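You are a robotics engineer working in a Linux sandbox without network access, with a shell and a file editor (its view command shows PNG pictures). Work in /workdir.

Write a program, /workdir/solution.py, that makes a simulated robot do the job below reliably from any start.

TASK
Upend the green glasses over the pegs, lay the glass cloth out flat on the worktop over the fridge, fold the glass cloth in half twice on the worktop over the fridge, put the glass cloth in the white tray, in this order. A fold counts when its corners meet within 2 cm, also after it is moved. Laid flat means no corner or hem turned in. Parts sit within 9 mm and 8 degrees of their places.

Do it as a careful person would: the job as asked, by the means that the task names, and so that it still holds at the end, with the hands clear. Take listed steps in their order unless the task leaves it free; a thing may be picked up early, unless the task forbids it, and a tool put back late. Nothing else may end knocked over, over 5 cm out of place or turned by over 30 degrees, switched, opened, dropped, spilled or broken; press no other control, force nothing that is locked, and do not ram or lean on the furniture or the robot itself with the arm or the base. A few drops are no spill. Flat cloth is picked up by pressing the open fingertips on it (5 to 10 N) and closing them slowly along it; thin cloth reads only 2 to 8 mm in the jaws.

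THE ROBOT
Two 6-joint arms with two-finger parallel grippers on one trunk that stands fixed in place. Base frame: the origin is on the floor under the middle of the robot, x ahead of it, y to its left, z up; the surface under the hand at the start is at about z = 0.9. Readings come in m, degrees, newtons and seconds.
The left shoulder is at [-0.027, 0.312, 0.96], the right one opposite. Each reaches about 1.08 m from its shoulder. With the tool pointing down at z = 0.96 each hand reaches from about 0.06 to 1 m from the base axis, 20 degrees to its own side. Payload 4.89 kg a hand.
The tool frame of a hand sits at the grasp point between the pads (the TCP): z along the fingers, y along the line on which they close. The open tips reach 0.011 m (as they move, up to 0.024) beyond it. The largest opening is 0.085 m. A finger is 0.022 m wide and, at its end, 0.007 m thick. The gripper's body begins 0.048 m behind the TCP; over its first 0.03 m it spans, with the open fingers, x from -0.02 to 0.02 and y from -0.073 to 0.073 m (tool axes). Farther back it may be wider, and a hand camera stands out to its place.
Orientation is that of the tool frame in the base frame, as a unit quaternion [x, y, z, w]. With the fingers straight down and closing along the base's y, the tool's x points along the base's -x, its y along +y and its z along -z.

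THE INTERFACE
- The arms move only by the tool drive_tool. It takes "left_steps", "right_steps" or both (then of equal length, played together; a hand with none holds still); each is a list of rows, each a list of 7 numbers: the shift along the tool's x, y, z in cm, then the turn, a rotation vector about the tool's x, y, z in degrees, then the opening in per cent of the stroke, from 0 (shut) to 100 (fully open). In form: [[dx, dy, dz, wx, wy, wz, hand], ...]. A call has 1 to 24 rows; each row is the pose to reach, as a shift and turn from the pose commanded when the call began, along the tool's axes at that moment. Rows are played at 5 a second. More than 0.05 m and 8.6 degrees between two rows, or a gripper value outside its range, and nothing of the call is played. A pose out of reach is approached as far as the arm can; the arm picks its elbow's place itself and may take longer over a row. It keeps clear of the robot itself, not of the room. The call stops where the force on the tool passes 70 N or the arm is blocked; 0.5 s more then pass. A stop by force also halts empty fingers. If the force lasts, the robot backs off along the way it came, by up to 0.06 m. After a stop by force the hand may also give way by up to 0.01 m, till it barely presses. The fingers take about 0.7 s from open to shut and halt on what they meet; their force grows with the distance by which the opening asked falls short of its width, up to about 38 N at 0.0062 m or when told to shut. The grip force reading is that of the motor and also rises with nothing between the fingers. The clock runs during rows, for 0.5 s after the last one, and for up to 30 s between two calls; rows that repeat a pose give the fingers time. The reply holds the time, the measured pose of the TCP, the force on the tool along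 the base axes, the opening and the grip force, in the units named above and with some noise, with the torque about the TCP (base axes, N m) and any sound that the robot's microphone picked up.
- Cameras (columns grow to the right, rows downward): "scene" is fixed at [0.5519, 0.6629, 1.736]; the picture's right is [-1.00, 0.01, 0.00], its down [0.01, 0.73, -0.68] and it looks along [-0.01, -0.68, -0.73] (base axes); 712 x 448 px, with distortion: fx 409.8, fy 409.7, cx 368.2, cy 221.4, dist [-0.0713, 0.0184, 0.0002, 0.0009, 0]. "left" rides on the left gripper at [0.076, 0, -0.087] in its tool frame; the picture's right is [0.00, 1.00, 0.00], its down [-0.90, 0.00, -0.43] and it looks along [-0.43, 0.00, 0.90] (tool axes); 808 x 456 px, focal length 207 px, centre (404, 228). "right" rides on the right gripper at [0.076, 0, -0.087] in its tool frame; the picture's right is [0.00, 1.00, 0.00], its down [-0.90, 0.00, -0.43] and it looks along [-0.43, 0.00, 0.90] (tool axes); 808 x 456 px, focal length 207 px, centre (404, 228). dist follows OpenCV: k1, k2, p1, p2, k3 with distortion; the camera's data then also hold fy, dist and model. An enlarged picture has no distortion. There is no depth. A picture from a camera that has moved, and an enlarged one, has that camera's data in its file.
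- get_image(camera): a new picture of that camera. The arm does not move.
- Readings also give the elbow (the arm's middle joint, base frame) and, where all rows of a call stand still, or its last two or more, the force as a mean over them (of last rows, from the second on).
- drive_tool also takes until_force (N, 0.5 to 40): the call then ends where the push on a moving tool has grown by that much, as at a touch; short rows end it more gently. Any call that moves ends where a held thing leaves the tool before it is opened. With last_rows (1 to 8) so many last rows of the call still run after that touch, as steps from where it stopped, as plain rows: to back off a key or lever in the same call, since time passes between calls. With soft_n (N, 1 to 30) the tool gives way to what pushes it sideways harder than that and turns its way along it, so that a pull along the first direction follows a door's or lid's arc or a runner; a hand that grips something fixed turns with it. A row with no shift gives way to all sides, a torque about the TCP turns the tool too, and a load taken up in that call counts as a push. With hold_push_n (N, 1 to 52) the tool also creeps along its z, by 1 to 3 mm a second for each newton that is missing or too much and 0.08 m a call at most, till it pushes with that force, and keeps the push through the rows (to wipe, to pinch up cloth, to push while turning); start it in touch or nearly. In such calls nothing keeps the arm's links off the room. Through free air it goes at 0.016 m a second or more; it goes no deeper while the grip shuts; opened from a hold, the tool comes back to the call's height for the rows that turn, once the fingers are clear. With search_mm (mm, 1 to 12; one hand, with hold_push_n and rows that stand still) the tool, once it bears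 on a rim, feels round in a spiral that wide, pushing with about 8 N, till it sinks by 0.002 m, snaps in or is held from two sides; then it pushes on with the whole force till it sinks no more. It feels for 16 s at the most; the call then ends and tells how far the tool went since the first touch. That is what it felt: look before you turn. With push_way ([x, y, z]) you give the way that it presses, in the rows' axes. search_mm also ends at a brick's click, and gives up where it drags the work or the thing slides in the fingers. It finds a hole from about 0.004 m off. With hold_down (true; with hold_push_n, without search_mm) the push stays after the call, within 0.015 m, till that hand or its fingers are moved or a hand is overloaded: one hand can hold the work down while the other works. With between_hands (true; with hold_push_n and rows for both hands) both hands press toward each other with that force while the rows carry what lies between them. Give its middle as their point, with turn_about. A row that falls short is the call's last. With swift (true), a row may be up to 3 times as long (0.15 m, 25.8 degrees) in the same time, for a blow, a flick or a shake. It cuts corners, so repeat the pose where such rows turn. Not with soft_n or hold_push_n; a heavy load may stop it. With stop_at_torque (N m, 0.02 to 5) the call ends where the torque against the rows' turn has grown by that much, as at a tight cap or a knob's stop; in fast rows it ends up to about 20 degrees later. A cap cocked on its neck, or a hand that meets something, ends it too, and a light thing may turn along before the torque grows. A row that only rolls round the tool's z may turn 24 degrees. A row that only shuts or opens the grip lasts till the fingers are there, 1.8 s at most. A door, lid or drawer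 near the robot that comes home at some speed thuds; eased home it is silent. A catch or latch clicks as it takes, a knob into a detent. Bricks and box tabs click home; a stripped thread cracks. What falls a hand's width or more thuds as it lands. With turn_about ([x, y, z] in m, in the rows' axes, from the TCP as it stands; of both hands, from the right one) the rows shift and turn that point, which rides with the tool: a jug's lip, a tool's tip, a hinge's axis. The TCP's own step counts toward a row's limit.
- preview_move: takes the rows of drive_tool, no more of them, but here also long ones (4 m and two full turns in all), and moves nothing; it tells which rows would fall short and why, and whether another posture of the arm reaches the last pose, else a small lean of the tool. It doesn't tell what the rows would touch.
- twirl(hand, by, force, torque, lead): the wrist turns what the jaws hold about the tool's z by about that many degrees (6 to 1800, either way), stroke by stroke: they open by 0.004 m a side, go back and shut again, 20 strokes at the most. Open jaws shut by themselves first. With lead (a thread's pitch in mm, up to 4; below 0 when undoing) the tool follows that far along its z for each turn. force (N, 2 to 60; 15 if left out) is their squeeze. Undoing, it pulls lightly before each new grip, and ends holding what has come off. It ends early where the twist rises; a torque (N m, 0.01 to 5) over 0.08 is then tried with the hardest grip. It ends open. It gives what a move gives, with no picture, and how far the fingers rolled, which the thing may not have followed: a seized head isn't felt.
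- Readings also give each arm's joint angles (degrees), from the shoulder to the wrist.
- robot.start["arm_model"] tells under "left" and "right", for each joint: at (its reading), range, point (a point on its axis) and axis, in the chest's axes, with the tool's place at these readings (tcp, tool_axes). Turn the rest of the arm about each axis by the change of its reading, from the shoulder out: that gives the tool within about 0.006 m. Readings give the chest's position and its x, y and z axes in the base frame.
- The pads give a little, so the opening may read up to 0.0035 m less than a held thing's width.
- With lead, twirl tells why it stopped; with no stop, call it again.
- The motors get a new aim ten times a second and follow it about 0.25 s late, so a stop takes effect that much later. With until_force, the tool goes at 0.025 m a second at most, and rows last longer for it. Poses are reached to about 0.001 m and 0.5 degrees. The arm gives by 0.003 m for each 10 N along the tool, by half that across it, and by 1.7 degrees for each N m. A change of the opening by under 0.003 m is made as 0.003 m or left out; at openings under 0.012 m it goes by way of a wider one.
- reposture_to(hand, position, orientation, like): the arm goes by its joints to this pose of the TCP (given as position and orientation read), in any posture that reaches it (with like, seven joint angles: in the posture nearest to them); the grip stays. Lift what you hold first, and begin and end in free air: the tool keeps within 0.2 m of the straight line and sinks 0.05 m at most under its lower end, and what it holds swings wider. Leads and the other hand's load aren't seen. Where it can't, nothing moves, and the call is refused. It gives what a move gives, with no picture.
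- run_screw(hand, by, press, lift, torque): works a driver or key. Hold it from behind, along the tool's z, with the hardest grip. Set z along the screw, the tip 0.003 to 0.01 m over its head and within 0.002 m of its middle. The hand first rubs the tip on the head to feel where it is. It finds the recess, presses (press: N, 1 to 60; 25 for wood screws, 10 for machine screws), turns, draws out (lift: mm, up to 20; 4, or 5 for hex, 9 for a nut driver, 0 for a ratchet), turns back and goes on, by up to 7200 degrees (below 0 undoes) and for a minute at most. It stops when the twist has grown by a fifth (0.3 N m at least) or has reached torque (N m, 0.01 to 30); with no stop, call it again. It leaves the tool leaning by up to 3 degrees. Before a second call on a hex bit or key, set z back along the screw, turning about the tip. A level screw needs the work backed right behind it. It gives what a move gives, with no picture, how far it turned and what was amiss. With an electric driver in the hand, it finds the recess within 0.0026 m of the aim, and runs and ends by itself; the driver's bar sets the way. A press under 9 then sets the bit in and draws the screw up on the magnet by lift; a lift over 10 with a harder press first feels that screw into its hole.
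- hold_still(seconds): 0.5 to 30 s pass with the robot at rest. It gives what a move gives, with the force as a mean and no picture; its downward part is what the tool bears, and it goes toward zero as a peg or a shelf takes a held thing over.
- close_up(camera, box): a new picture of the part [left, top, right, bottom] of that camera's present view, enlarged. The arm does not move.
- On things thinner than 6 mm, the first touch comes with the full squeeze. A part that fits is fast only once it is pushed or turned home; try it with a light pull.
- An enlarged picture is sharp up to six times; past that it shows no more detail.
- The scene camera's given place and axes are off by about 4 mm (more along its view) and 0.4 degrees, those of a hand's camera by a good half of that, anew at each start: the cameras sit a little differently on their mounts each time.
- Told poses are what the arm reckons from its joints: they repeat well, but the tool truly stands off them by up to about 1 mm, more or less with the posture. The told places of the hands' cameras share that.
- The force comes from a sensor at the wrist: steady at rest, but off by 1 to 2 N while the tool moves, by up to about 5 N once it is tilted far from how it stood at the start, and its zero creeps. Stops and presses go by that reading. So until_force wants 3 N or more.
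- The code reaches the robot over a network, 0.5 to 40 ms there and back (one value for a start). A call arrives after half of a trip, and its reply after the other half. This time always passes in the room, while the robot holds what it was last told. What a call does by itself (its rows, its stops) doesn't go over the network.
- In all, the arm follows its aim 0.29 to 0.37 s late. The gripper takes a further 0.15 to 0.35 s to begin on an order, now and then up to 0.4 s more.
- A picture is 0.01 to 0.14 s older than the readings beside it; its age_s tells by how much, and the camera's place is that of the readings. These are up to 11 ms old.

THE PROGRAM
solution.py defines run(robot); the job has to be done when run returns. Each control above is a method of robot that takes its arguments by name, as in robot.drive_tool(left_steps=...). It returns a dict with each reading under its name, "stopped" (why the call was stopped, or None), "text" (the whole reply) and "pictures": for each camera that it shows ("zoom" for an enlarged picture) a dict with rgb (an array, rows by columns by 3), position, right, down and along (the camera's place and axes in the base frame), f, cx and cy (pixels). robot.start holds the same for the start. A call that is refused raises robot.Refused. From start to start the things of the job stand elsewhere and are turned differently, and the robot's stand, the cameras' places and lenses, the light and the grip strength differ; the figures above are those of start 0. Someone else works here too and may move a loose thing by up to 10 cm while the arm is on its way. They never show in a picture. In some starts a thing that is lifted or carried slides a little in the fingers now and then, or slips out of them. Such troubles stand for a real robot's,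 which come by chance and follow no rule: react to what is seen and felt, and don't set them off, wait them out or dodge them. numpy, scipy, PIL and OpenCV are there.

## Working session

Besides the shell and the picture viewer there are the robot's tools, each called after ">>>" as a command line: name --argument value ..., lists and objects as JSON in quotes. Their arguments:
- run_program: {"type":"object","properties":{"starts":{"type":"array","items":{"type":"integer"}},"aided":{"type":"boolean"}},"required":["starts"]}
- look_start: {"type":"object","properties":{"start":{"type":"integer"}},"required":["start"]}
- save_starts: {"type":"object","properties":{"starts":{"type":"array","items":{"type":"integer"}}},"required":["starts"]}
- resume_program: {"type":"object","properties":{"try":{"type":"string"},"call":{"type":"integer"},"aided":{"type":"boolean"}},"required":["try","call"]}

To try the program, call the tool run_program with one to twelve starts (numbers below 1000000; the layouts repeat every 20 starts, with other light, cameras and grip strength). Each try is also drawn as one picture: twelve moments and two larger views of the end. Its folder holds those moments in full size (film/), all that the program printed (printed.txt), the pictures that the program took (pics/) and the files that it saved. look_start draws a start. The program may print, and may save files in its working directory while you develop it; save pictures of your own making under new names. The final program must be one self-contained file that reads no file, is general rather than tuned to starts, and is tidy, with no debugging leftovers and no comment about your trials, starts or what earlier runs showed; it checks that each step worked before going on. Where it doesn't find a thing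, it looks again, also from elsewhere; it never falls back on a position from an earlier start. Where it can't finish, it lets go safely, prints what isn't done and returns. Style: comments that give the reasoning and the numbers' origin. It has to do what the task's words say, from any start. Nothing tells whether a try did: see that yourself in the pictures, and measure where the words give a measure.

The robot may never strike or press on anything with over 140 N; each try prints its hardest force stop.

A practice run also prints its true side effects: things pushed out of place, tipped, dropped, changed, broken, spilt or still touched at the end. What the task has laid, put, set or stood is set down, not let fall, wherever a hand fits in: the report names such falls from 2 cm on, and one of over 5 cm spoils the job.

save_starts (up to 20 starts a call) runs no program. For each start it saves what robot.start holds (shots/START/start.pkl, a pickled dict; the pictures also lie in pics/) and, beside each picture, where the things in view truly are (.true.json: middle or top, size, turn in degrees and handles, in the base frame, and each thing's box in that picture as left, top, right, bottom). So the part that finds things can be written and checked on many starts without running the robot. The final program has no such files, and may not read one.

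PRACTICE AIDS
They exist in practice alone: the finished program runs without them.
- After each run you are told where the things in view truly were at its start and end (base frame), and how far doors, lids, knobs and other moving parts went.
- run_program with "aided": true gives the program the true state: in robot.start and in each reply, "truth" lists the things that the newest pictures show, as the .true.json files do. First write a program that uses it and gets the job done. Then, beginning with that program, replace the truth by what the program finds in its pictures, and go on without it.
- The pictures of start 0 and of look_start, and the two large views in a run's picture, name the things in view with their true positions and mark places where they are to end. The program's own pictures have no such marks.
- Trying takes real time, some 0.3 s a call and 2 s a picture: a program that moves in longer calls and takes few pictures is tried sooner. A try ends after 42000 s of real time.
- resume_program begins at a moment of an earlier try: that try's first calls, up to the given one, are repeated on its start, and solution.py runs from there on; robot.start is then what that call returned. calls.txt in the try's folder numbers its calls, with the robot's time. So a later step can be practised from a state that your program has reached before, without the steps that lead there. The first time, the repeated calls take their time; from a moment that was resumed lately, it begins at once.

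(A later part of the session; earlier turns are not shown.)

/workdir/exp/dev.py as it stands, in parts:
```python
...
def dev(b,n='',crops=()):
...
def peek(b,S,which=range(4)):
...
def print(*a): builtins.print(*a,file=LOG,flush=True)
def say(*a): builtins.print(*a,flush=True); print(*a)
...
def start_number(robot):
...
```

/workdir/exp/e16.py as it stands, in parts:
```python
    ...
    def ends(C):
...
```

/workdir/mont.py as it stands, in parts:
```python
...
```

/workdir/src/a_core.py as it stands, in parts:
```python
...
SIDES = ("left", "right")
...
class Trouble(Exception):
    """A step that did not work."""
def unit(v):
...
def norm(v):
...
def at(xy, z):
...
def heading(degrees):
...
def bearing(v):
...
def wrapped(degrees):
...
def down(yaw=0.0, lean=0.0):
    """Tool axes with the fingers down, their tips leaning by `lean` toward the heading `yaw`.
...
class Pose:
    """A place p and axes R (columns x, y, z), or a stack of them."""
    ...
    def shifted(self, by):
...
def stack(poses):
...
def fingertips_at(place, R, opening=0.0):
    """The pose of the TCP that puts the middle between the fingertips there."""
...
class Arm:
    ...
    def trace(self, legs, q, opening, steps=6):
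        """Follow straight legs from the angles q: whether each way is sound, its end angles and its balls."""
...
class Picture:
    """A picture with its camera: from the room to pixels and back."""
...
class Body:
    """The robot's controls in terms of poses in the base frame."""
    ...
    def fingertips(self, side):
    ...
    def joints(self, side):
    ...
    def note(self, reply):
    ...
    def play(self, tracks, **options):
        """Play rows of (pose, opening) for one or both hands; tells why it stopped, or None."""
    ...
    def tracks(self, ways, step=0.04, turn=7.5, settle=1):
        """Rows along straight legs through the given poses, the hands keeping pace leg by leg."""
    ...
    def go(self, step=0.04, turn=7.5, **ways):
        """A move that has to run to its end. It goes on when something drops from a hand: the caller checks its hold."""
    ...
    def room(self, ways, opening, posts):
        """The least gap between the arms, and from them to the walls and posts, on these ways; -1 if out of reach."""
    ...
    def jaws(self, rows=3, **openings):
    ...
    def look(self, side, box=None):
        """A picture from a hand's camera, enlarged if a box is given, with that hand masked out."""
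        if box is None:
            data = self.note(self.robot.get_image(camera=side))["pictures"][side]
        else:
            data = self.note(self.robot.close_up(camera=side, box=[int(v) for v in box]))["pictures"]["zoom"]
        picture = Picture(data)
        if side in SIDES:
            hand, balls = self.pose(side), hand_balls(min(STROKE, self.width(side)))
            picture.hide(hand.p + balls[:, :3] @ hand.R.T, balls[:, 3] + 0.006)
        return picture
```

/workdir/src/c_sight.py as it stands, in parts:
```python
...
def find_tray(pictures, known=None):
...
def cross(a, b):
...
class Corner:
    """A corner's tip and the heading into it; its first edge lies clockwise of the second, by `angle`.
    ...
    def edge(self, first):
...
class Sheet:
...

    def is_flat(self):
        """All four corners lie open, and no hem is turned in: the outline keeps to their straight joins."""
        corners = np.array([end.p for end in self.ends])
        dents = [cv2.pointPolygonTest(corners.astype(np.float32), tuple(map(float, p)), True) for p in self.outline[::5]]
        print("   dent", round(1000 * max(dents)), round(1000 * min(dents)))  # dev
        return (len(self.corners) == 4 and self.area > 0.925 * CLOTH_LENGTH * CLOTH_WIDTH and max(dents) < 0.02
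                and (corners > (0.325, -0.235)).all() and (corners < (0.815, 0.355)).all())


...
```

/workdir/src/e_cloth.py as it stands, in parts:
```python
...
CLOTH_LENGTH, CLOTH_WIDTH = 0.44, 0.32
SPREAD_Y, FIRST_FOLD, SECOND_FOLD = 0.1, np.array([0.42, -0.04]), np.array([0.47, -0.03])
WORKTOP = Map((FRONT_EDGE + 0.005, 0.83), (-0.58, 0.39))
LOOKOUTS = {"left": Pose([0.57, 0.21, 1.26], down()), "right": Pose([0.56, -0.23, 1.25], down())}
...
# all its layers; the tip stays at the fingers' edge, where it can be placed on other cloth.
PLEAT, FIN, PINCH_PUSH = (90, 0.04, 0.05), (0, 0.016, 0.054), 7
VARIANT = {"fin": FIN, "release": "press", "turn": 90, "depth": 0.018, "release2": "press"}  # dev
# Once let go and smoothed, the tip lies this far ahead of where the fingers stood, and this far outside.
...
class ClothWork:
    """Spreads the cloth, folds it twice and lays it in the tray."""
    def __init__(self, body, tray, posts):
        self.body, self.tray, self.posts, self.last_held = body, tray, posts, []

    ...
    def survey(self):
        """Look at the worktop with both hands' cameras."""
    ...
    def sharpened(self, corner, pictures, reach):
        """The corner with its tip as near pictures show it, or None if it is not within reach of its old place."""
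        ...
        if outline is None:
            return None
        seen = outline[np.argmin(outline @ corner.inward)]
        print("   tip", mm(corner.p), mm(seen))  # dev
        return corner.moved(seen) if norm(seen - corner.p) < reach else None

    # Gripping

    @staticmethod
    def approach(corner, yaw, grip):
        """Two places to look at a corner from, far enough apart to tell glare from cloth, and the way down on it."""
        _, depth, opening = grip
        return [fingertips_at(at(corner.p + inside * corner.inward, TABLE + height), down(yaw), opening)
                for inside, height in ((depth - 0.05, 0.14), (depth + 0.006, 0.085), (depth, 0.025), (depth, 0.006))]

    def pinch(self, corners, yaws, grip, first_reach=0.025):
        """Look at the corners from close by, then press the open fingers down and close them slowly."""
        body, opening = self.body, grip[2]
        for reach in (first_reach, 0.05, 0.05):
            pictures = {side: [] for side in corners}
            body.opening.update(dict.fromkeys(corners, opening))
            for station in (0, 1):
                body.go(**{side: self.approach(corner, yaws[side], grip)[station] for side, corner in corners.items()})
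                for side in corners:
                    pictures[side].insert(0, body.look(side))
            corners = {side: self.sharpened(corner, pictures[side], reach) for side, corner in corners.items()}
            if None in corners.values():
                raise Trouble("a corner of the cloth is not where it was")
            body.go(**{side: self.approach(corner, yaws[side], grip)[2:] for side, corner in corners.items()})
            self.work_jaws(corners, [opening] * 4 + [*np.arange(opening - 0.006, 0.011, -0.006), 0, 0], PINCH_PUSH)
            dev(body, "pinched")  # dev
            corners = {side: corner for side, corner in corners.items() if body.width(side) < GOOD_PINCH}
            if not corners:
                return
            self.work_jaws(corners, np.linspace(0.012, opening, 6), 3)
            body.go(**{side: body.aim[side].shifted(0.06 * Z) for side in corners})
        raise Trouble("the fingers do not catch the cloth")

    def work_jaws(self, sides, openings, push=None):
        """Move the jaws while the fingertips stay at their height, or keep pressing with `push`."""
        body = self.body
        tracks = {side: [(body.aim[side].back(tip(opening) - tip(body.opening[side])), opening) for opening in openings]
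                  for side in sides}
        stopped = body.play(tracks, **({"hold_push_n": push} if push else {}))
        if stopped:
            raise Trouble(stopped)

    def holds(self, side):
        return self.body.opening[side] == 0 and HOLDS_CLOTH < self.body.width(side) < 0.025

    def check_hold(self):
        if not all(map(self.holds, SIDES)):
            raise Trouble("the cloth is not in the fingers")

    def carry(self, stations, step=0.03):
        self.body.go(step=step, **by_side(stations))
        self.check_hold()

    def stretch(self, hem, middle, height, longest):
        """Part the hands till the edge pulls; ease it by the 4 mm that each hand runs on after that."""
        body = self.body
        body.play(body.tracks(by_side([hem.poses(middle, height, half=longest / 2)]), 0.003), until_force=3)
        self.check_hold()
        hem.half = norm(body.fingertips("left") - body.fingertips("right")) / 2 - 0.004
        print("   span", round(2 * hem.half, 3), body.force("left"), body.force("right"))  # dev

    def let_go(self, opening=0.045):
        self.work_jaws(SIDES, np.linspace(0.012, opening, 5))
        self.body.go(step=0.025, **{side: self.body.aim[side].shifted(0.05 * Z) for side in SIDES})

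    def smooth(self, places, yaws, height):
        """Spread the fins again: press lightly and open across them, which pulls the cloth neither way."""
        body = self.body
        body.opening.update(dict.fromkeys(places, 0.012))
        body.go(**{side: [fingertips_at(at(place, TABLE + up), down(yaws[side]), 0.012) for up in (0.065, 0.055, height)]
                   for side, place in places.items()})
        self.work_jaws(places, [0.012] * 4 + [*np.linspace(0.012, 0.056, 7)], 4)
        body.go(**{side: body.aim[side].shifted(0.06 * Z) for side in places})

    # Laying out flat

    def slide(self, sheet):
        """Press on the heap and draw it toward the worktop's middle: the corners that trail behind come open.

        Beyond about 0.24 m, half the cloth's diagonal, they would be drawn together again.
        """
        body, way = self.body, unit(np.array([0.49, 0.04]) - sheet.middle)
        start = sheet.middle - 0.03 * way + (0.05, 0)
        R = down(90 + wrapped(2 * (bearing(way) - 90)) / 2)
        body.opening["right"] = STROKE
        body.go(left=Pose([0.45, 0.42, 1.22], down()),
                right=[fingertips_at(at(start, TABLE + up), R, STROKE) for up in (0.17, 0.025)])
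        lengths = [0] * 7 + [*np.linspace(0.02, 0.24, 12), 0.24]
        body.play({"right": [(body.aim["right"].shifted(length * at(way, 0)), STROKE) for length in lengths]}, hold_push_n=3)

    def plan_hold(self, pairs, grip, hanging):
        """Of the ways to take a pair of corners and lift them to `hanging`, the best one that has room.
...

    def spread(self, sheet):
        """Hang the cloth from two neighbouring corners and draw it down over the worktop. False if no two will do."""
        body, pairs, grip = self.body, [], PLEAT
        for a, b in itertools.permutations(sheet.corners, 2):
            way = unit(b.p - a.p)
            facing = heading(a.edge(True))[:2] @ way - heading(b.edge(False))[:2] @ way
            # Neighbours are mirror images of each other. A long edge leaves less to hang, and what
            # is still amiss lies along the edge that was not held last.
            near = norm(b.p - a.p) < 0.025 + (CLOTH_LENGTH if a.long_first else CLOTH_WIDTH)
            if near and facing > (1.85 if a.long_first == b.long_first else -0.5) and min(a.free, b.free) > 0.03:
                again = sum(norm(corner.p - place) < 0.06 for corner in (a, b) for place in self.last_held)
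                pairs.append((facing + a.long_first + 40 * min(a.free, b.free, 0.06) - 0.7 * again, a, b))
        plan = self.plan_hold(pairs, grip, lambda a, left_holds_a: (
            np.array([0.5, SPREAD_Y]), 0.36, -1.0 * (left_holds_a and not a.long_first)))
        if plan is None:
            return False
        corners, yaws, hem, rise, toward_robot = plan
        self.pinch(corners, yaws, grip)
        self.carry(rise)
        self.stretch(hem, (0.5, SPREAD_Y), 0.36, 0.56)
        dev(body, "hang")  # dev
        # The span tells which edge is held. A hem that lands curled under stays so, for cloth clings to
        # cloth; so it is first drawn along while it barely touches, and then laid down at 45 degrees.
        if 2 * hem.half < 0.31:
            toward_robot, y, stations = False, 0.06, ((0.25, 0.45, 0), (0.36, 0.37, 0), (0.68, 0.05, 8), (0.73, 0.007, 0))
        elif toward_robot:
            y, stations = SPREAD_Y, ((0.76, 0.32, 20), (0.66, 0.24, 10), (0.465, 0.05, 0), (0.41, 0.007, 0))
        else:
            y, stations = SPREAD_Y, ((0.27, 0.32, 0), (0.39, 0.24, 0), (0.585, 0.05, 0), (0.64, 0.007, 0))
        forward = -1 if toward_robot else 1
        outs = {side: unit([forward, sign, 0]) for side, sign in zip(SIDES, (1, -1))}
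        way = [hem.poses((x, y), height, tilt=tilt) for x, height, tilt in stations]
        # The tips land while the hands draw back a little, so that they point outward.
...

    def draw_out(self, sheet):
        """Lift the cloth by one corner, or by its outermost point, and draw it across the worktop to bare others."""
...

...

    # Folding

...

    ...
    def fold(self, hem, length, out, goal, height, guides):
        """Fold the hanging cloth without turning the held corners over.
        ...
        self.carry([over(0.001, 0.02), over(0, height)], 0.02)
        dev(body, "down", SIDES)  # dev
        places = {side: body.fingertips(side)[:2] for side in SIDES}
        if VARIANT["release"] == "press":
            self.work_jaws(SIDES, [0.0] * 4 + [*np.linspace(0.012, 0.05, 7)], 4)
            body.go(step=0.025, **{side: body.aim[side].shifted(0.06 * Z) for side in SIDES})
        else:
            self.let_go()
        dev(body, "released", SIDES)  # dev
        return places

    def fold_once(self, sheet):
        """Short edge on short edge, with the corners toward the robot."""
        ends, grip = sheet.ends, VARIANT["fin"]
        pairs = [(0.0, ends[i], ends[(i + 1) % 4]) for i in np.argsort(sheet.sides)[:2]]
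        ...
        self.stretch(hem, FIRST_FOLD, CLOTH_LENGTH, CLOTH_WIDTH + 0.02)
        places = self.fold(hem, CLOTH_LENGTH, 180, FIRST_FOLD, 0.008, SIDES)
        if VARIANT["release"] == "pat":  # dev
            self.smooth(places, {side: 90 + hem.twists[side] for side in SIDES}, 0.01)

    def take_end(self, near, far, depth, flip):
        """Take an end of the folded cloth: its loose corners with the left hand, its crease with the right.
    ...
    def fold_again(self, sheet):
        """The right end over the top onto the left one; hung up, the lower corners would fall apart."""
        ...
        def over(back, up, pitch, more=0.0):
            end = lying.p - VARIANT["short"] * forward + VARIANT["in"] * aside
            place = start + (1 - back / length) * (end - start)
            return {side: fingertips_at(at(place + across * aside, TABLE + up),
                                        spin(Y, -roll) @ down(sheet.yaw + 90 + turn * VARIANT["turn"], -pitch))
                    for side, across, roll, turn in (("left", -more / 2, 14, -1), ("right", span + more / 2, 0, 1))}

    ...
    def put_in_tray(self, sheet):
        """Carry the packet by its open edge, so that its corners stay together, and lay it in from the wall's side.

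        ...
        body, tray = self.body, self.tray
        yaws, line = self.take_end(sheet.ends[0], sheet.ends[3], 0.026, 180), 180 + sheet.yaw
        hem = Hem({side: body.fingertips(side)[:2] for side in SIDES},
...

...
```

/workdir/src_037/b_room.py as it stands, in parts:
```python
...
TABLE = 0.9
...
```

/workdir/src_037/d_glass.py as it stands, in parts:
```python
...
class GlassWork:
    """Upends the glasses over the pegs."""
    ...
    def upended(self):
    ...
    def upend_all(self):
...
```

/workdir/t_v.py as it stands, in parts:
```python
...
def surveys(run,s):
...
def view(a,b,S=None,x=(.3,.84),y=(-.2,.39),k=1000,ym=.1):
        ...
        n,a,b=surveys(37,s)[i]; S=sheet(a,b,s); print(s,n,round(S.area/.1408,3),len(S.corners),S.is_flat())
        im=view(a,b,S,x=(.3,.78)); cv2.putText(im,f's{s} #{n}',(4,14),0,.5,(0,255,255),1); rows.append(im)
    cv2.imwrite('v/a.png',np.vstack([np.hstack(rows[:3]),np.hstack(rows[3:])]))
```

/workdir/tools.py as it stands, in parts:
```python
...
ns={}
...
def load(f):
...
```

```bash
cd /workdir && cut -c1-200 runs/041_start2/log.txt | grep -v "^   tip"; ls runs/041_start2/pics | tr '\n' ' '; python3 -c "
import json
t=json.load(open('shots/0/pics/000_scene.true.json'))
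print([x for x in t['things'] if 'cloth' in x['name'] or 'tray' in x['name']]); print({k:v for k,v in t.items() if k!='things'})"; python3 -c "import mujoco" ; python3 -c "import numba"; which gcc cc g++ clang
```

```text
   S 0.485 (295,214,320,213) (423,-189)43L81 (607,137)-127L92
484 survey L(570,210,336)w0.0 R(560,-230,325)w0.0 T 0.51 (429,-194,5) (420,-193,1) (394,106,1) (406,96,6) G 10 16 all 302
== fold2
503 pinched L(437,-182,2)w3.5 R(599,-360,295)w0.0 T 0.48 (427,-194,24) (431,-187,20) (390,100,1) (403,91,5) G 9 16 all 297
518 pinched L(436,-182,6)w3.1 R(603,-177,0)w3.5 T 0.44 (422,-199,22) (427,-191,21) (403,97,1) (417,88,5) G 9 17 all 297
523 lifted L(425,-75,122)w3.1 R(590,-61,120)w3.1 T 0.28 (420,-86,147) (420,-83,140) (403,97,1) (417,88,5) G 8 17 all 235
526 back L(414,29,69)w3.1 R(574,41,70)w3.1 T 0.23 (409,19,94) (409,21,87) (403,97,1) (417,88,5) G 7 17 all 122
527 back L(410,66,35)w3.1 R(571,78,35)w3.1 T 0.24 (404,62,61) (405,63,54) (403,97,1) (417,89,5) G 7 17 all 69
528 down L(409,84,16)w3.1 R(569,96,17)w3.1 T 0.25 (402,88,43) (403,86,35) (404,99,1) (417,90,2) G 8 16 all 44
537 released L(408,85,66)w45.2 R(569,97,67)w45.2 T 0.31 (375,141,4) (386,127,8) (403,98,1) (417,90,3) G 18 16 all 66
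   S 0.285 (173,232,180,208) (394,-31)45L89 (626,-13)139S90 (376,141)-28S57
544 survey L(570,209,335)w0.0 R(561,-230,327)w0.0 T 0.31 (375,141,4) (386,127,8) (403,98,1) (417,90,3) G 18 16 all 66
317_scene.json 317_scene.png 318_scene.json 318_scene.png 320_zoom.json 320_zoom.png 321_zoom.json 321_zoom.png 322_scene.json 322_scene.png 325_left.json 325_left.png 327_left.json 327_left.png 330_scene.json 330_scene.png 333_right.json 333_right.png 335_right.json 335_right.png 338_scene.json 338_scene.png 342_scene.json 342_scene.png 344_scene.json 344_scene.png 345_left.json 345_left.png 347_scene.json 347_scene.png 348_left.json 348_left.png 350_zoom.json 350_zoom.png 351_scene.json 351_scene.png 354_zoom.json 354_zoom.png 355_scene.json 355_scene.png 358_zoom.json 358_zoom.png 359_zoom.json 359_zoom.png 360_scene.json 360_scene.png 361_zoom.json 361_zoom.png 362_zoom.json 362_zoom.png [{'name': 'glass cloth', 'centre': [0.473, -0.271, 0.916], 'corners': [[0.594, -0.361, 0.903], [0.588, -0.199, 0.901], [0.357, -0.215, 0.901], [0.364, -0.347, 0.901]], 'top_z': 0.948, 'own_corners': [[0.364, -0.347, 0.901], [0.594, -0.361, 0.903], [0.588, -0.199, 0.901], [0.357, -0.215, 0.901]], 'lies_open': 0.28, 'box': [355, 157, 434, 203]}, {'name': 'cloth tray', 'top': [0.454, -0.483, 0.904], 'size': [0.259, 0.194], 'yaw': -1.0}, {'name': 'white tray', 'centre': [0.454, -0.483, 0.915], 'size': [0.265, 0.2, 0.03], 'yaw': -1.0, 'tilt': 0, 'foot_top_z': [0.9, 0.93], 'box': [357, 118, 438, 160]}]
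{'time_s': 0.0}Traceback (most recent call last):
  File "<string>", line 1, in <module>
    import numba
ModuleNotFoundError: No module named 'numba'
which: no gcc in (/usr/local/sbin:/usr/local/bin:/usr/sbin:/usr/bin:/sbin:/bin)
which: no cc in (/usr/local/sbin:/usr/local/bin:/usr/sbin:/usr/bin:/sbin:/bin)
which: no g++ in (/usr/local/sbin:/usr/local/bin:/usr/sbin:/usr/bin:/sbin:/bin)
which: no clang in (/usr/local/sbin:/usr/local/bin:/usr/sbin:/usr/bin:/sbin:/bin)
```

```bash
cd /workdir && python3 -c "import mujoco; print(mujoco.__version__)"; cd runs/041_start2/pics; python3 ../../../mont.py ../../../v/a.png 3 0.62 320_zoom.png 350_zoom.png 354_zoom.png 358_zoom.png 361_zoom.png 362_zoom.png
```

```text
3.10.0
```

View /workdir/v/a.png

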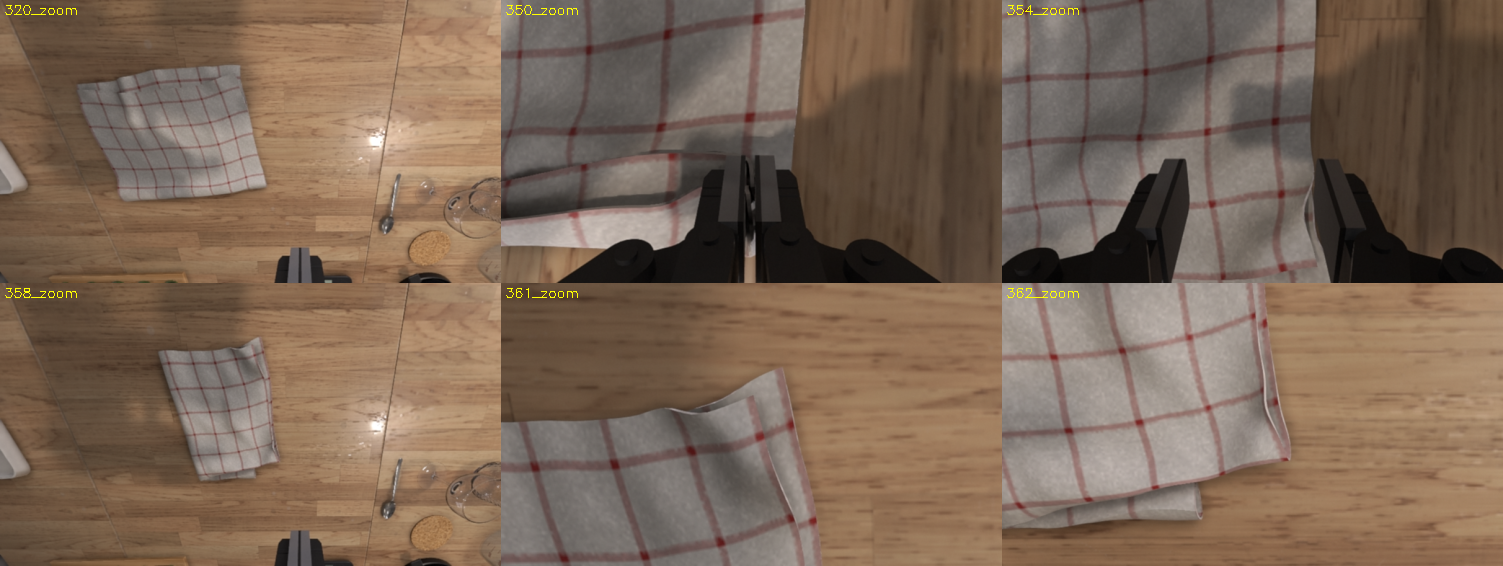

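```bash
cd /workdir && python3 t_l.py 39 0 1 2 3 4 5 6 7 8 9 10 11 | cut -c1-420; python3 t_tab.py 39 0 1 2 3 4 5 6 7 8 9 10 11
```

```text
== 0 [0.28] [0.45] P2.3/2.7 sp0.377 laid 
   [1.0 427 307 438 307 z3] fold1 P2.0/2.7 sp0.269 laid laid [0.51] fold2 P4.3/0.0 P3.1/3.9 laid [0.32] tray P3.1/0.0 P3.1/4.3 laid 
== 1 [0.28] [0.6] P2.7/2.4 sp0.341 laid 
   [0.97 429 299 441 299 z3] P0.0/2.4 P2.4/2.7 sp0.373 laid 
   [0.99 429 284 426 309 z4] fold1 P1.5/2.7 sp0.288 laid [0.51] fold2 P2.4/0.0 P2.4/4.4 laid laid laid [0.27] tray ! Trouble('a corner of the cloth is not where it was') 
== 2 [0.28] [0.47] P3.1/2.3 sp0.368 laid 
   [1.0 411 310 435 286 z3] P1.2/2.7 P2.3/2.7 sp0.372 laid 
   [1.0 433 310 430 304 z2] fold1 P2.0/2.3 sp0.285 laid [0.51] fold2 P5.1/0.0 P4.7/3.1 laid laid laid [0.28] tray P5.1/0.0 P5.1/3.5 laid 
== 3 [0.28] [0.49] P2.8/2.8 sp0.357 laid 
   [0.99 410 305 432 276 z3] P2.8/2.8 sp0.381 laid 
   [1.0 433 311 432 309 z13] fold1 P2.4/3.2 sp0.27 laid laid [0.49] fold2 P4.4/0.0 P4.4/5.2 laid laid laid [0.3] tray P4.8/0.0 ! Trouble('a corner of the cloth is not where it was') 
== 4 [0.28] [0.54] P2.4/0.0 [0.37] P6.4/0.0 [0.29] !a corner of the cloth is not where it was [0.29] !a corner of the cloth is not where it was [0.29] !a corner of the cloth is not where it was [0.29] !a corner of the cloth is not where it was ! Trouble('the cloth does not come flat') 467 
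== 5 [0.28] [0.47] P2.6/3.3 sp0.354 laid 
   [1.0 410 306 434 282 z4] P0.0/2.3 P4.0/2.3 !the cloth is not in the fingers [0.39] P2.6/2.3 sp0.198 laid [0.49] P10.6/0.0 [0.39] P2.6/0.0 [0.37] !a corner of the cloth is not where it was ! Trouble('the cloth does not come flat') 566 
== 6 [0.28] [0.47] P3.2/2.1 sp0.353 laid 
   [0.99 401 308 435 282 z2] P0.7/2.8 P2.4/2.8 sp0.379 laid 
   [0.99 432 304 430 307 z2] P2.8/1.8 !the cloth is not in the fingers [0.34] P8.8/0.0 [0.28] P3.2/0.0 [0.31] P4.9/0.0 ! Trouble('the cloth does not come flat') 548 
== 7 [0.28] [0.46] P3.2/2.9 sp0.358 laid 
   [0.99 403 306 433 286 z1] P3.2/2.9 sp0.378 laid 
   [0.97 435 270 427 304 z3] P2.9/1.3 P2.9/1.9 sp0.391 !the cloth is not in the fingers 
   [0.99 409 296 412 287 z1] P2.4/0.0 [0.4] P3.2/0.0 [0.33] P8.3/0.0 ! Trouble('the cloth does not come flat') 559 
== 8 [0.28] [0.48] P2.8/2.1 sp0.349 laid 
   [0.99 391 312 434 279 z1] P0.0/2.3 P2.3/2.8 sp0.373 laid 
   [0.98 419 274 424 311 z2] P2.8/2.3 !the cloth is not in the fingers [0.33] P2.3/0.0 [0.32] P2.8/0.0 [0.28] P2.8/0.0 ! Trouble('the cloth does not come flat') 563 
== 9 [0.28] [0.44] P2.4/3.3 sp0.361 laid 
   [1.0 440 303 438 310 z4] fold1 P2.1/3.3 sp0.273 laid [0.51] fold2 P3.3/0.0 P3.3/3.6 laid laid laid [0.27] tray P3.6/0.0 P3.6/3.3 laid 
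== 10 [0.28] [0.49] P3.2/2.3 sp0.356 laid 
   [1.0 430 312 440 308 z1] fold1 P2.1/3.6 sp0.279 laid [0.5] fold2 P4.0/0.0 ! Trouble('a corner of the cloth is not where it was') 
== 11 [0.28] [0.47] P2.3/2.1 sp0.363 laid 
   [0.98 407 310 439 294 z3] P1.6/2.9 !the cloth is not in the fingers [0.45] P2.3/0.0 [0.37] P2.3/0.0 [0.25] !a corner of the cloth is not where it was [0.25] !a corner of the cloth is not where it was ! Trouble('the cloth does not come flat') 482 
0 pinch c1:w2.3 tab12 c0:w2.7 tab7 laid w2.3 tab12z1 w2.7 tab1z1 x629 end 49 65 1.0
1 pinch c1:w2.7 tab16 c0:w2.4 tab18 laid w2.7 tab18z1 w2.0 tab28z14 x628 end 64 99 0.97
1 pinch c2:w2.4 tab7 c3:w2.7 tab12 laid w2.4 tab1z1 w2.4 tab11z1 x420 end 41 65 0.99
2 pinch c1:w3.1 tab12 c0:w2.3 tab11 laid w2.7 tab15z1 w2.3 tab2z1 x628 end 61 41 1.0
2 pinch c2:w2.3 tab6 c3:w2.7 tab10 laid w3.5 tab12z1 w2.7 tab11z1 x419 end 75 57 1.0
3 pinch c1:w2.8 tab11 c0:w2.8 tab9 laid w2.8 tab11z1 w2.8 tab4z1 x630 end 74 31 0.99
3 pinch c2:w2.8 tab1 c3:w2.8 tab10 laid w2.0 tab1z18 w2.8 tab16z1 x424 end 45 64 1.0
5 pinch c1:w2.6 tab9 c0:w3.3 tab10 laid w2.6 tab9z1 w2.0 tab4z1 x630 end 74 37 1.0
5 pinch c1:w2.6 tab12 c2:w2.3 tab12 laid w2.6 tab11z1 w2.3 tab1z1 x719 end 31 58 0.49
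6 pinch c1:w3.2 tab19 c0:w2.1 tab7 laid w3.2 tab22z1 w2.1 tab3z1 x630 end 80 34 0.99
6 pinch c2:w2.4 tab9 c3:w2.8 tab15 laid w2.4 tab13z2 w2.4 tab19z1 x422 end 74 75 0.99
7 pinch c1:w3.2 tab14 c0:w2.9 tab9 laid w3.2 tab12z1 w2.9 tab4z1 x629 end 74 40 0.99
7 pinch c2:w3.2 tab13 c3:w2.9 tab13 laid w1.9 tab12z1 w2.9 tab12z1 x419 end 37 71 0.97
8 pinch c1:w2.8 tab15 c0:w2.1 tab8 laid w2.8 tab15z1 w2.1 tab1z1 x630 end 78 27 0.99
8 pinch c2:w2.3 tab8 c3:w2.8 tab10 laid w2.3 tab1z1 w2.3 tab11z1 x422 end 35 61 0.98
9 pinch c1:w2.4 tab8 c0:w3.3 tab11 laid w2.4 tab10z1 w2.1 tab6z1 x628 end 72 74 1.0
10 pinch c1:w3.2 tab16 c0:w2.3 tab10 laid w3.2 tab18z1 w2.3 tab20z3 x630 end 80 99 1.0
11 pinch c1:w2.3 tab11 c0:w2.1 tab9 laid w2.3 tab10z1 w1.6 tab2z1 x628 end 72 48 0.98
```

```bash
cd /workdir && cp -r src src_041 && python3 - <<'EOF'
import re
p='src/a_core.py'; s=open(p).read()
old=s[s.index("        if side in SIDES:\n            hand, balls"):]
s=s.replace(old,open('/tmp/new_look.txt').read().rstrip('\n')+'\n').replace("with that hand masked out","with the hands masked out")
open(p,'w').write(s)

p='src/c_sight.py'; s=open(p).read()
s=s.replace("""        return (len(self.corners) == 4 and self.area > 0.925 * CLOTH_LENGTH * CLOTH_WIDTH and max(dents) < 0.02
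""","""        full = np.sort(self.sides) > np.repeat([CLOTH_WIDTH, CLOTH_LENGTH], 2) - 0.028
        return (len(self.corners) == 4 and self.area > 0.925 * CLOTH_LENGTH * CLOTH_WIDTH and full.all() and max(dents) < 0.02
""")
s=s.replace("""    def is_flat(self):""","""    def spurs(self):
        \"\"\"Where the outline juts out, the farthest from the middle first: these are often corners, though bunched up.\"\"\"
        ahead, behind = np.roll(self.outline, -50, 0), np.roll(self.outline, 50, 0)
        inward = (ahead + behind) / 2 - self.outline
        jut = np.linalg.norm(inward, axis=1) * np.sign(cross(ahead - self.outline, behind - self.outline))
        peaks = np.flatnonzero((jut > 0.018) & (jut == ndimage.maximum_filter1d(jut, 81, mode="wrap")))
        spurs = [Corner(self.outline[i], bearing(inward[i]), angle=0.0) for i in peaks]
        return sorted(spurs, key=lambda spur: -norm(spur.p - self.middle))

    def is_flat(self):""")
open(p,'w').write(s)

p='src/e_cloth.py'; s=open(p).read()
s=s.replace("SPREAD_Y, FIRST_FOLD, SECOND_FOLD = 0.1, np.array([0.42, -0.04]), np.array([0.47, -0.03])","SPREAD_Y, FIRST_FOLD = 0.1, np.array([0.42, -0.04])")
s=s.replace("PLEAT, FIN, PINCH_PUSH = (90, 0.04, 0.05), (0, 0.016, 0.054), 7","PLEAT, FIN, BUNCH, PINCH_PUSH = (90, 0.042, 0.052), (0, 0.016, 0.054), (0, 0.026, 0.066), 7")
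s=s.replace('VARIANT = {"fin": FIN, "release": "press", "turn": 90, "depth": 0.018, "release2": "press"}  # dev','VARIANT = {"depth": 0.018, "pitch": 30, "carry": 0.026}  # dev')
s=s.replace("self.body, self.tray, self.posts, self.last_held = body, tray, posts, []","self.body, self.tray, self.posts = body, tray, posts\n        self.last_held, self.missed = [], []")
s=s.replace("""            corners = {side: self.sharpened(corner, pictures[side], reach) for side, corner in corners.items()}
            if None in corners.values():
                raise Trouble("a corner of the cloth is not where it was")
""","""            seen = {side: self.sharpened(corner, pictures[side], reach) for side, corner in corners.items()}
            if None in seen.values():
                self.missed += [corners[side].p for side in seen if seen[side] is None]
                raise Trouble("a corner of the cloth is not where it was")
            corners = seen
""")
s=s.replace("""        raise Trouble("the fingers do not catch the cloth")
""","""        self.missed += [corner.p for corner in corners.values()]
        raise Trouble("the fingers do not catch the cloth")

    def hopeless(self, corner):
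        \"\"\"Whether two tries at this place have come to nothing.\"\"\"
        return sum(norm(corner.p - place) < 0.015 for place in self.missed) >= 2
""")
a=s.index("    def smooth("); b=s.index("    # Laying out flat"); s=s[:a]+s[b:]
s=s.replace("""        body, way = self.body, unit(np.array([0.49, 0.04]) - sheet.middle)
        start""","""        body, shift = self.body, np.array([0.49, 0.04]) - sheet.middle
        way, far = unit(shift), min(norm(shift), 0.24)
        start""").replace("lengths = [0] * 7 + [*np.linspace(0.02, 0.24, 12), 0.24]","lengths = [0] * 7 + [*np.linspace(0.02, far, 12), far]")
a=s.index("    def spread(self"); b=s.index("        corners, yaws, hem, rise, toward_robot = plan")
s=s[:a]+'''    def neighbours(self, sheet):
        """Pairs of open corners that seem to share an edge, with their merits."""
        pairs = []
        for a, b in itertools.permutations([c for c in sheet.corners if c.free > 0.03 and not self.hopeless(c)], 2):
            way = unit(b.p - a.p)
            facing = heading(a.edge(True))[:2] @ way - heading(b.edge(False))[:2] @ way
            # Neighbours are mirror images of each other. A long edge leaves less to hang, and what
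            # is still amiss lies along the edge that was not held last.
            near = norm(b.p - a.p) < 0.025 + (CLOTH_LENGTH if a.long_first else CLOTH_WIDTH)
            if near and facing > (1.85 if a.long_first == b.long_first else -0.5):
                again = sum(norm(corner.p - place) < 0.08 for corner in (a, b) for place in self.last_held)
                pairs.append((facing + a.long_first + 40 * min(a.free, b.free, 0.06) - 0.7 * again, a, b))
        return pairs

    def far_ends(self, sheet):
        """Pairs of spurs far apart. Hung from any two corners, even opposite ones, the cloth bares the other two."""
        spurs = [spur for spur in sheet.spurs() if not self.hopeless(spur)]
        worth = {spur: 0.2 * any(norm(spur.p - corner.p) < 0.02 for corner in sheet.corners)
                 - 0.15 * any(norm(spur.p - place) < 0.08 for place in self.last_held) for spur in spurs}
        return [(10 * (norm(b.p - a.p) + worth[a] + worth[b]), a, b) for a, b in itertools.combinations(spurs, 2)
                if norm(b.p - a.p) + worth[a] + worth[b] > 0.25]

    def spread(self, pairs, grip):
        """Hang the cloth from two corners and draw it down over the worktop. False if no pair has room."""
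        body = self.body
        plan = self.plan_hold(pairs, grip, lambda a, left_holds_a: (
            np.array([0.5, SPREAD_Y]), 0.36, -1.0 * (left_holds_a and not a.long_first)))
        if plan is None:
            return False
'''+s[b:]
s=s.replace("        elif toward_robot:\n","        elif toward_robot and grip is PLEAT:\n")
s=s.replace("            y, stations = SPREAD_Y, ((0.27, 0.32, 0)","            toward_robot, y, stations = False, SPREAD_Y, ((0.27, 0.32, 0)")
s=s.replace("""        self.stretch(hem, (0.5, SPREAD_Y), 0.36, 0.56)""","""        self.stretch(hem, (0.5, SPREAD_Y), 0.36, 0.5)""")
a=s.index("    def draw_out(self"); b=s.index("    # Folding")
s=s[:a]+'''    @staticmethod
    def trail(side, yaw):
        """The ways on which one hand draws the hanging cloth out along the worktop, while the other keeps aside."""
        sign = 1 if side == "left" else -1
        R = down(wrapped(180 * round((yaw + 90 * sign) / 180) - 90 * sign))
        return {side: [fingertips_at(at(xy, TABLE + height), R) for xy, height in (((0.45, -0.08 * sign), 0.4), ((0.5, 0.29 * sign), 0.007))],
                SIDES[sign > 0]: [Pose([0.45, -0.42 * sign, 1.22], down())]}

    def lay_trail(self, side):
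        ways = self.trail(side, bearing(-self.body.aim[side].R[:, 0]))
        self.body.go(**{other: way for other, way in ways.items() if other != side})
        self.body.go(**{side: ways[side]})
        self.last_held = [self.body.fingertips(side)[:2]]
        self.work_jaws([side], np.linspace(0.012, 0.045, 5))

    def draw_out(self, sheet):
        """Lift a heap by one spur and trail it out: what hangs lowest is always a corner."""
        for spur, side, flip in itertools.product(sheet.spurs(), SIDES, (0, 180)):
            yaw = wrapped(spur.heading + flip)
            ways, lift = self.trail(side, yaw), fingertips_at(at(spur.p, TABLE + 0.15), down(yaw))
            ways[side][:0] = self.approach(spur, yaw, BUNCH)[::3] + [lift]
            if not self.hopeless(spur) and self.body.room(ways, BUNCH[2], self.posts) > 0.012:
                self.body.go(**{other: way for other, way in ways.items() if other != side})
                self.pinch({side: spur}, {side: yaw}, BUNCH)
                self.body.go(**{side: lift})
                return self.lay_trail(side)
        self.slide(sheet)

    def put_down(self):
        """After a mishap: lay down whatever the hands still hold, and let go."""
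        body = self.body
        body.note(body.robot.hold_still(seconds=0.5))
        holding = [side for side in SIDES if self.holds(side)]
        if not holding:
            return
        middle = np.mean([body.fingertips(side) for side in holding], 0)
        if len(holding) == 1 and middle[2] > TABLE + 0.12:
            return self.lay_trail(holding[0])
        if middle[2] > TABLE + 0.04:
            # Drawn along while it sinks, the cloth lands stretched out and not in a heap.
            shift = at((0.66 if middle[0] < 0.55 else 0.42, np.clip(middle[1], 0.0, 0.12)), TABLE + 0.012) - middle
            body.play(body.tracks({side: [body.aim[side].shifted(shift * (1, 1, side in holding))] for side in SIDES}))
        body.jaws(**dict.fromkeys(holding, 0.04))

    def lay_flat(self):
        for _ in range(VARIANT["rounds"]):
            sheet = self.survey()
            if sheet.is_flat():
                return sheet
            try:
                if sheet.middle[1] < -0.15 or sheet.outline[:, 1].min() < -0.33:
                    self.slide(sheet)
                elif not (self.spread(self.neighbours(sheet), PLEAT) or self.spread(self.far_ends(sheet), BUNCH)):
                    self.draw_out(sheet)
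            except Trouble as trouble:
                print("   mishap", trouble)  # dev
                self.put_down()
        raise Trouble("the cloth does not come flat")

'''+s[b:]
s=s.replace("""        places = {side: body.fingertips(side)[:2] for side in SIDES}
        if VARIANT["release"] == "press":
            self.work_jaws(SIDES, [0.0] * 4 + [*np.linspace(0.012, 0.05, 7)], 4)
            body.go(step=0.025, **{side: body.aim[side].shifted(0.06 * Z) for side in SIDES})
        else:
            self.let_go()
        dev(body, "released", SIDES)  # dev
        return places
""","""        self.work_jaws(SIDES, [0.0] * 4 + [*np.linspace(0.012, 0.05, 7)], 4)
        body.go(step=0.025, **{side: body.aim[side].shifted(0.06 * Z) for side in SIDES})
        dev(body, "released")  # dev
""").replace('dev(body, "down", SIDES)  # dev','dev(body, "down", SIDES)  # dev')
s=s.replace('ends, grip = sheet.ends, VARIANT["fin"]','ends, grip = sheet.ends, FIN')
s=s.replace("""        places = self.fold(hem, CLOTH_LENGTH, 180, FIRST_FOLD, 0.008, SIDES)
        if VARIANT["release"] == "pat":  # dev
            self.smooth(places, {side: 90 + hem.twists[side] for side in SIDES}, 0.01)
""","""        self.fold(hem, CLOTH_LENGTH, 180, FIRST_FOLD, 0.008, SIDES)
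""")
s=s.replace('end = lying.p - VARIANT["short"] * forward + VARIANT["in"] * aside','end = lying.p - 0.05 * forward + 0.028 * aside').replace('sheet.yaw + 90 + turn * VARIANT["turn"]','sheet.yaw + 90 + turn * VARIANT["turn"]')
s=s.replace('self.take_end(sheet.ends[0], sheet.ends[3], 0.026, 180)','self.take_end(sheet.ends[0], sheet.ends[3], VARIANT["carry"], 180)')
open(p,'w').write(s)
EOF
grep -n "VARIANT" src/*.py | cut -c1-160; cat exp/e29.py | head -3; cat mk.sh; sed -n 1,40p tools.py
```

```text
src/e_cloth.py:16:VARIANT = {"depth": 0.018, "pitch": 30, "carry": 0.026}  # dev
src/e_cloth.py:309:        for _ in range(VARIANT["rounds"]):
src/e_cloth.py:405:        self.take_end(sheet.ends[1], sheet.ends[2], VARIANT["depth"], 0)
src/e_cloth.py:415:                                        spin(Y, -roll) @ down(sheet.yaw + 90 + turn * VARIANT["turn"], -pitch))
src/e_cloth.py:418:        pitch = VARIANT["pitch"]
src/e_cloth.py:443:        yaws, line = self.take_end(sheet.ends[0], sheet.ends[3], VARIANT["carry"], 180), 180 + sheet.yaw
import traceback
def run(robot):
    b=resumed(robot); W=ClothWork(b,FakeTray(),POSTS0); VARIANT.update({'turn':0,'depth':.018,'pitch':30,'short':.022,'in':.012})
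#!/bin/bash
# mk.sh [experiment]: joins the parts (and an experiment's run) into solution.py
cd /workdir; cat src/*.py $@ > solution.py; python3 -m py_compile solution.py
import json,glob,pickle,sys,cv2,numpy as np
ns={}
for f in sorted(glob.glob('/workdir/src/*.py')): exec(compile(open(f).read(),f,'exec'),ns)
globals().update({k:v for k,v in ns.items() if not k.startswith('__')})
def load(f):
    f=f.replace('.png','').replace('.json','')
    d=json.load(open(f+'.json')); d['rgb']=cv2.imread(f+'.png')[:,:,::-1]
    return Picture(d)
def draw(im,pic,pts,col=(0,255,255),k=1,closed=True):
    px=(pic.pixels(pts)+0.5)*k-0.5
    cv2.polylines(im,[np.round(px*16).astype(np.int32)],closed,col,1,cv2.LINE_AA,4)
def ring(c,r,n=40):
    a=np.linspace(0,2*np.pi,n,endpoint=False); return np.array(c)+r*np.c_[np.cos(a),np.sin(a),0*a]
def big(pic,k=2):
    return cv2.resize(pic.rgb[:,:,::-1],None,fx=k,fy=k,interpolation=cv2.INTER_CUBIC)
def truth(s):
    T={}
    for c in ['scene','right','left']:
        for t in json.load(open(f'/workdir/shots/{s%20}/pics/000_{c}.true.json'))['things']:
            T[t['name']+str(t.get('centre',''))]=t
    T=list(T.values())
    return dict(glasses=np.array([t['centre'] for t in T if 'juice' in t['name']]),board=[t for t in T if t['name']=='peg board'][0],tray=[t for t in T if t['name']=='white tray'][0])
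def plan(pic,x0,x1,y0,y1,k=2000,z=0.901):
    """rectified top view: image right=+y, down=+x"""
    yy,xx=np.meshgrid(np.arange(y0,y1,1/k),np.arange(x0,x1,1/k))
    m=pic.pixels(np.stack([xx,yy,0*xx+z],-1)).astype(np.float32)
    return cv2.remap(pic.rgb[:,:,::-1],m[...,0],m[...,1],cv2.INTER_CUBIC)
def pics(run,kind=''):
    return [f for f in sorted(glob.glob(f'/workdir/runs/{run:03d}_*/pics/*{kind}*.png'),key=lambda f:int(f.split('/')[-1].split('_')[0]))]
```

```bash
cd /workdir && python3 - <<'EOF'
p='src/e_cloth.py'; s=open(p).read()
s=s.replace('down(sheet.yaw + 90 + turn * VARIANT["turn"], -pitch)','down(sheet.yaw + 90, -pitch)').replace('''for side, across, roll, turn in (("left", -more / 2, 14, -1), ("right", span + more / 2, 0, 1))}''','''for side, across, roll in (("left", -more / 2, 14), ("right", span + more / 2, 0))}''')
s=s.replace('"carry": 0.026}','"carry": 0.026, "rounds": 9}')
open(p,'w').write(s)
EOF
cat > t_sp.py <<'EOF'
from t_v import *
rows=[]
for s,i in ((4,1),(5,3),(5,4),(6,4),(6,5),(7,5),(8,4),(11,3)):
    n,a,b=surveys(39,s)[i]; S=sheet(a,b,s)
    x=(.3,.84);y=(-.45,.39);k=560
    im=view(a,b,S,x=x,y=y,k=k)
    P=lambda p:(int((p[1]-y[0])*k),int((p[0]-x[0])*k))
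    for j,c in enumerate(S.spurs()): cv2.arrowedLine(im,P(c.p),P(c.p+.04*c.inward),(0,255,0),1); cv2.putText(im,str(j),P(c.p),0,.4,(255,255,0),1)
    cv2.putText(im,f's{s} #{n}',(4,14),0,.5,(0,255,255),1); rows.append(im)
rows.append(rows[0]*0)
cv2.imwrite('v/a.png',np.vstack([np.hstack(rows[i:i+3]) for i in (0,3,6)]))
EOF
python3 t_sp.py
```

```text
(no output)
```

View /workdir/v/a.png

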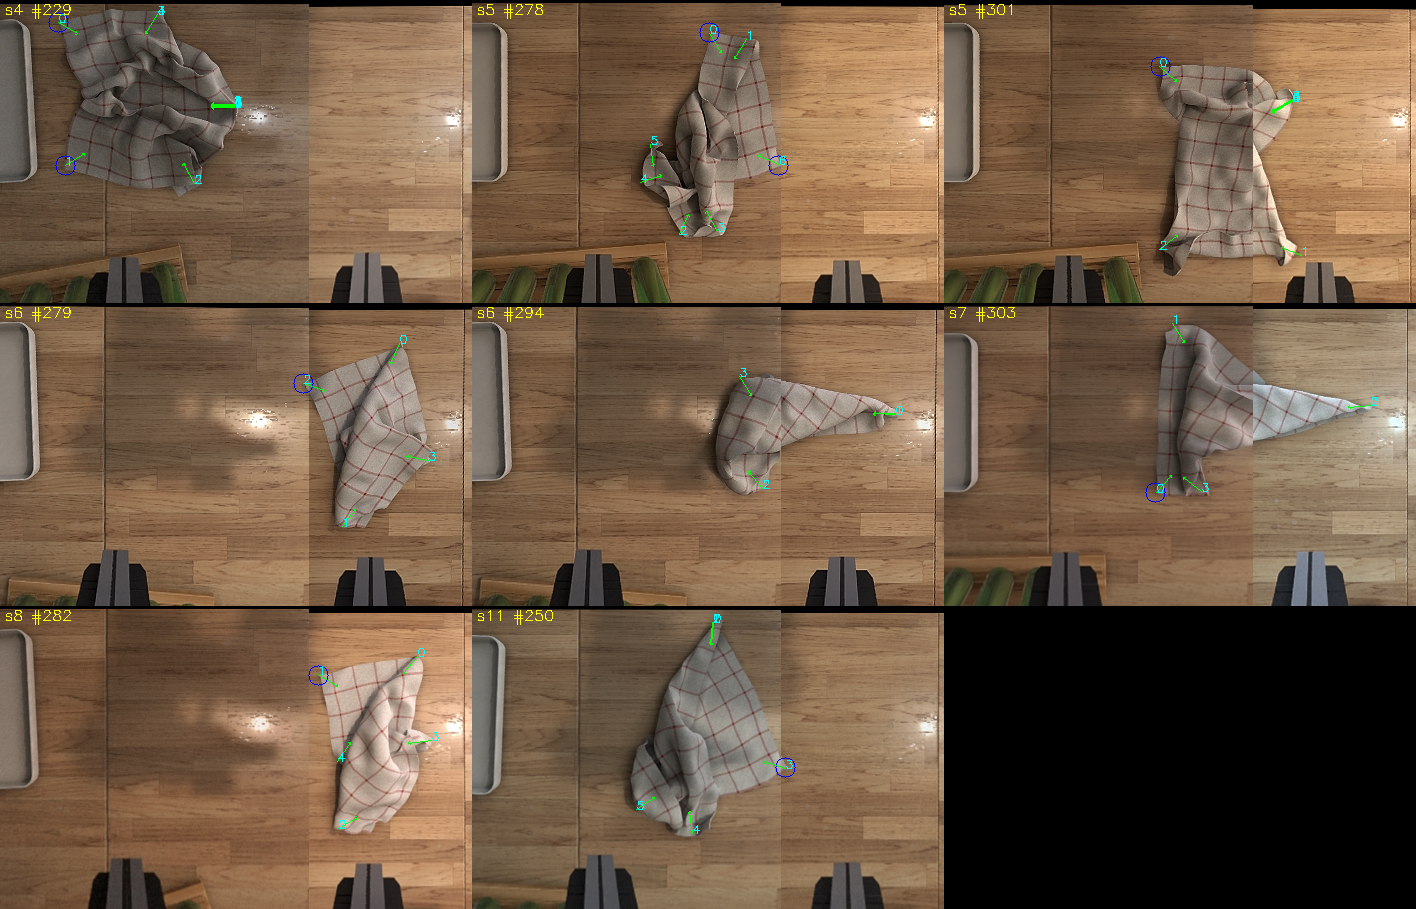

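```bash
cd /workdir && python3 - <<'EOF'
p='src/c_sight.py'; s=open(p).read()
s=s.replace("""        peaks = np.flatnonzero((jut > 0.018) & (jut == ndimage.maximum_filter1d(jut, 81, mode="wrap")))
        spurs = [Corner(self.outline[i], bearing(inward[i]), angle=0.0) for i in peaks]
""","""        jut = ndimage.gaussian_filter1d(jut, 2, mode="wrap")
        peaks = np.flatnonzero((jut > 0.018) & (jut == ndimage.maximum_filter1d(jut, 81, mode="wrap")))
        spurs = [Corner(self.outline[i], bearing(inward[i]), 0.0, free=jut[i]) for i in peaks]
""")
open(p,'w').write(s)
p='src/e_cloth.py'; s=open(p).read()
s=s.replace("worth = {spur: 0.2 * any(","worth = {spur: 4 * (spur.free - 0.03) + 0.2 * any(")
open(p,'w').write(s)
EOF
cat > exp/e30.py <<'EOF'
import traceback
def run(robot):
    b=Body(robot); G=GlassWork(b); n=start_number(robot)
    VARIANT['depth']=(.018,.026)[n%2]; VARIANT['carry']=(.02,.03)[n//2%2]; VARIANT['rounds']=8; print('variant',n,VARIANT)
    tray=find_tray([Picture(robot.start['pictures']['right'])])
    try:
        G.upend_all(); print('filled',len(G.filled),len(G.standing))
        W=ClothWork(b,tray,G.upended())
        print('== flat'); S=W.lay_flat()
        print('== fold1'); W.fold_once(S); S=W.survey(); peek(b,S,(0,1))
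        print('== fold2'); W.fold_again(S); S=W.survey(); peek(b,S,(0,3))
        print('== tray'); W.put_in_tray(S)
    except Exception as e:
        say('TROUBLE',repr(e)[:100],round(b.last['time'])); print(traceback.format_exc()[-900:]); print(b.last['text'][:300]); dev(b,'trouble')
EOF
cat > t_dry.py <<'EOF'
# offline: does the planning code run on recorded heaps?
from t_v import *
import builtins,time
st=pickle.load(open('shots/0/start.pkl','rb'))
class Rb:
    start=st; Refused=KeyError
    def preview_move(s,**k): return {'text':'every row is in reach'}
class Stop(Exception): pass
def halt(*a,**k): raise Stop()
ns['mm']=lambda p:np.round(np.array(p)*1000)
for s,i in ((4,1),(5,3),(5,4),(6,4),(6,5),(7,5),(8,4),(11,3)):
    n,a,b=surveys(39,s)[i]; S=sheet(a,b,s); B=Body(Rb())
    for side in SIDES:
        q=B.arms[side].trace([stack([LOOKOUTS[side]])],B.joints(side),0)[1][0]; J=np.array(B.last[side+'_joint angles']); J[B.arms[side].used]=np.degrees(q); B.last={**B.last,side+'_joint angles':J}; B.aim[side]=LOOKOUTS[side]
    W=ClothWork(B,None,[]); B.go=lambda **k:None; W.slide=lambda S:print('slide')
    def pinch(c,y,g): print('  pinch',{k:ns['mm'](v.p) for k,v in c.items()},g); raise Stop()
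    W.pinch=pinch; t=time.time(); print(s,n,len(S.spurs()),len(W.neighbours(S)),len(W.far_ends(S)),end='')
    try:
        if not (W.spread(W.neighbours(S),PLEAT) or W.spread(W.far_ends(S),BUNCH)): W.draw_out(S)
    except Stop: pass
    print('   t',round(time.time()-t,1))
for side in SIDES:
    for yaw in (-150,-60,30,120): print(side,yaw,round(B.room(W.trail(side,yaw),.0,[]),3),end='; ')
EOF
python3 t_dry.py
```

```text
4 229 5 1 8   option False (0, 0) 40 0.075
  pinch {'left': array([ 627., -102.]), 'right': array([ 340., -346.])} (0, 0.026, 0.066)
   t 0.5
5 278 6 2 11   option False (0, 180) 19 0.034
  pinch {'left': array([595.,  97.]), 'right': array([358., -26.])} (90, 0.042, 0.052)
   t 0.2
5 301 4 0 6   option False (0, 0) 34 0.101
  pinch {'left': array([757., 189.]), 'right': array([419., -65.])} (0, 0.026, 0.066)
   t 0.0
6 279 4 0 4   option False (0, 0) 54 0.072
  pinch {'left': array([581., 315.]), 'right': array([443.,  92.])} (0, 0.026, 0.066)
   t 0.2
6 294 3 0 2   option True (0, 0) 80 0.117
  pinch {'left': array([498., 307.]), 'right': array([432.,  27.])} (0, 0.026, 0.066)
   t 0.1
7 303 4 0 6   option False (0, 0) 111 0.123
  pinch {'left': array([484., 312.]), 'right': array([638., -71.])} (0, 0.026, 0.066)
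   t 0.0
8 282 5 0 6   option False (180, 0) 8 0.057
  pinch {'left': array([697., 154.]), 'right': array([422., 120.])} (0, 0.026, 0.066)
   t 0.1
11 250 4 0 5   option False (0, 0) 25 0.088
  pinch {'left': array([590., 109.]), 'right': array([329., -20.])} (0, 0.026, 0.066)
   t 0.0
left -150 0.035; left -60 0.035; left 30 0.035; left 120 0.035; right -150 0.109; right -60 0.109; right 30 0.109; right 120 0.109; 
```

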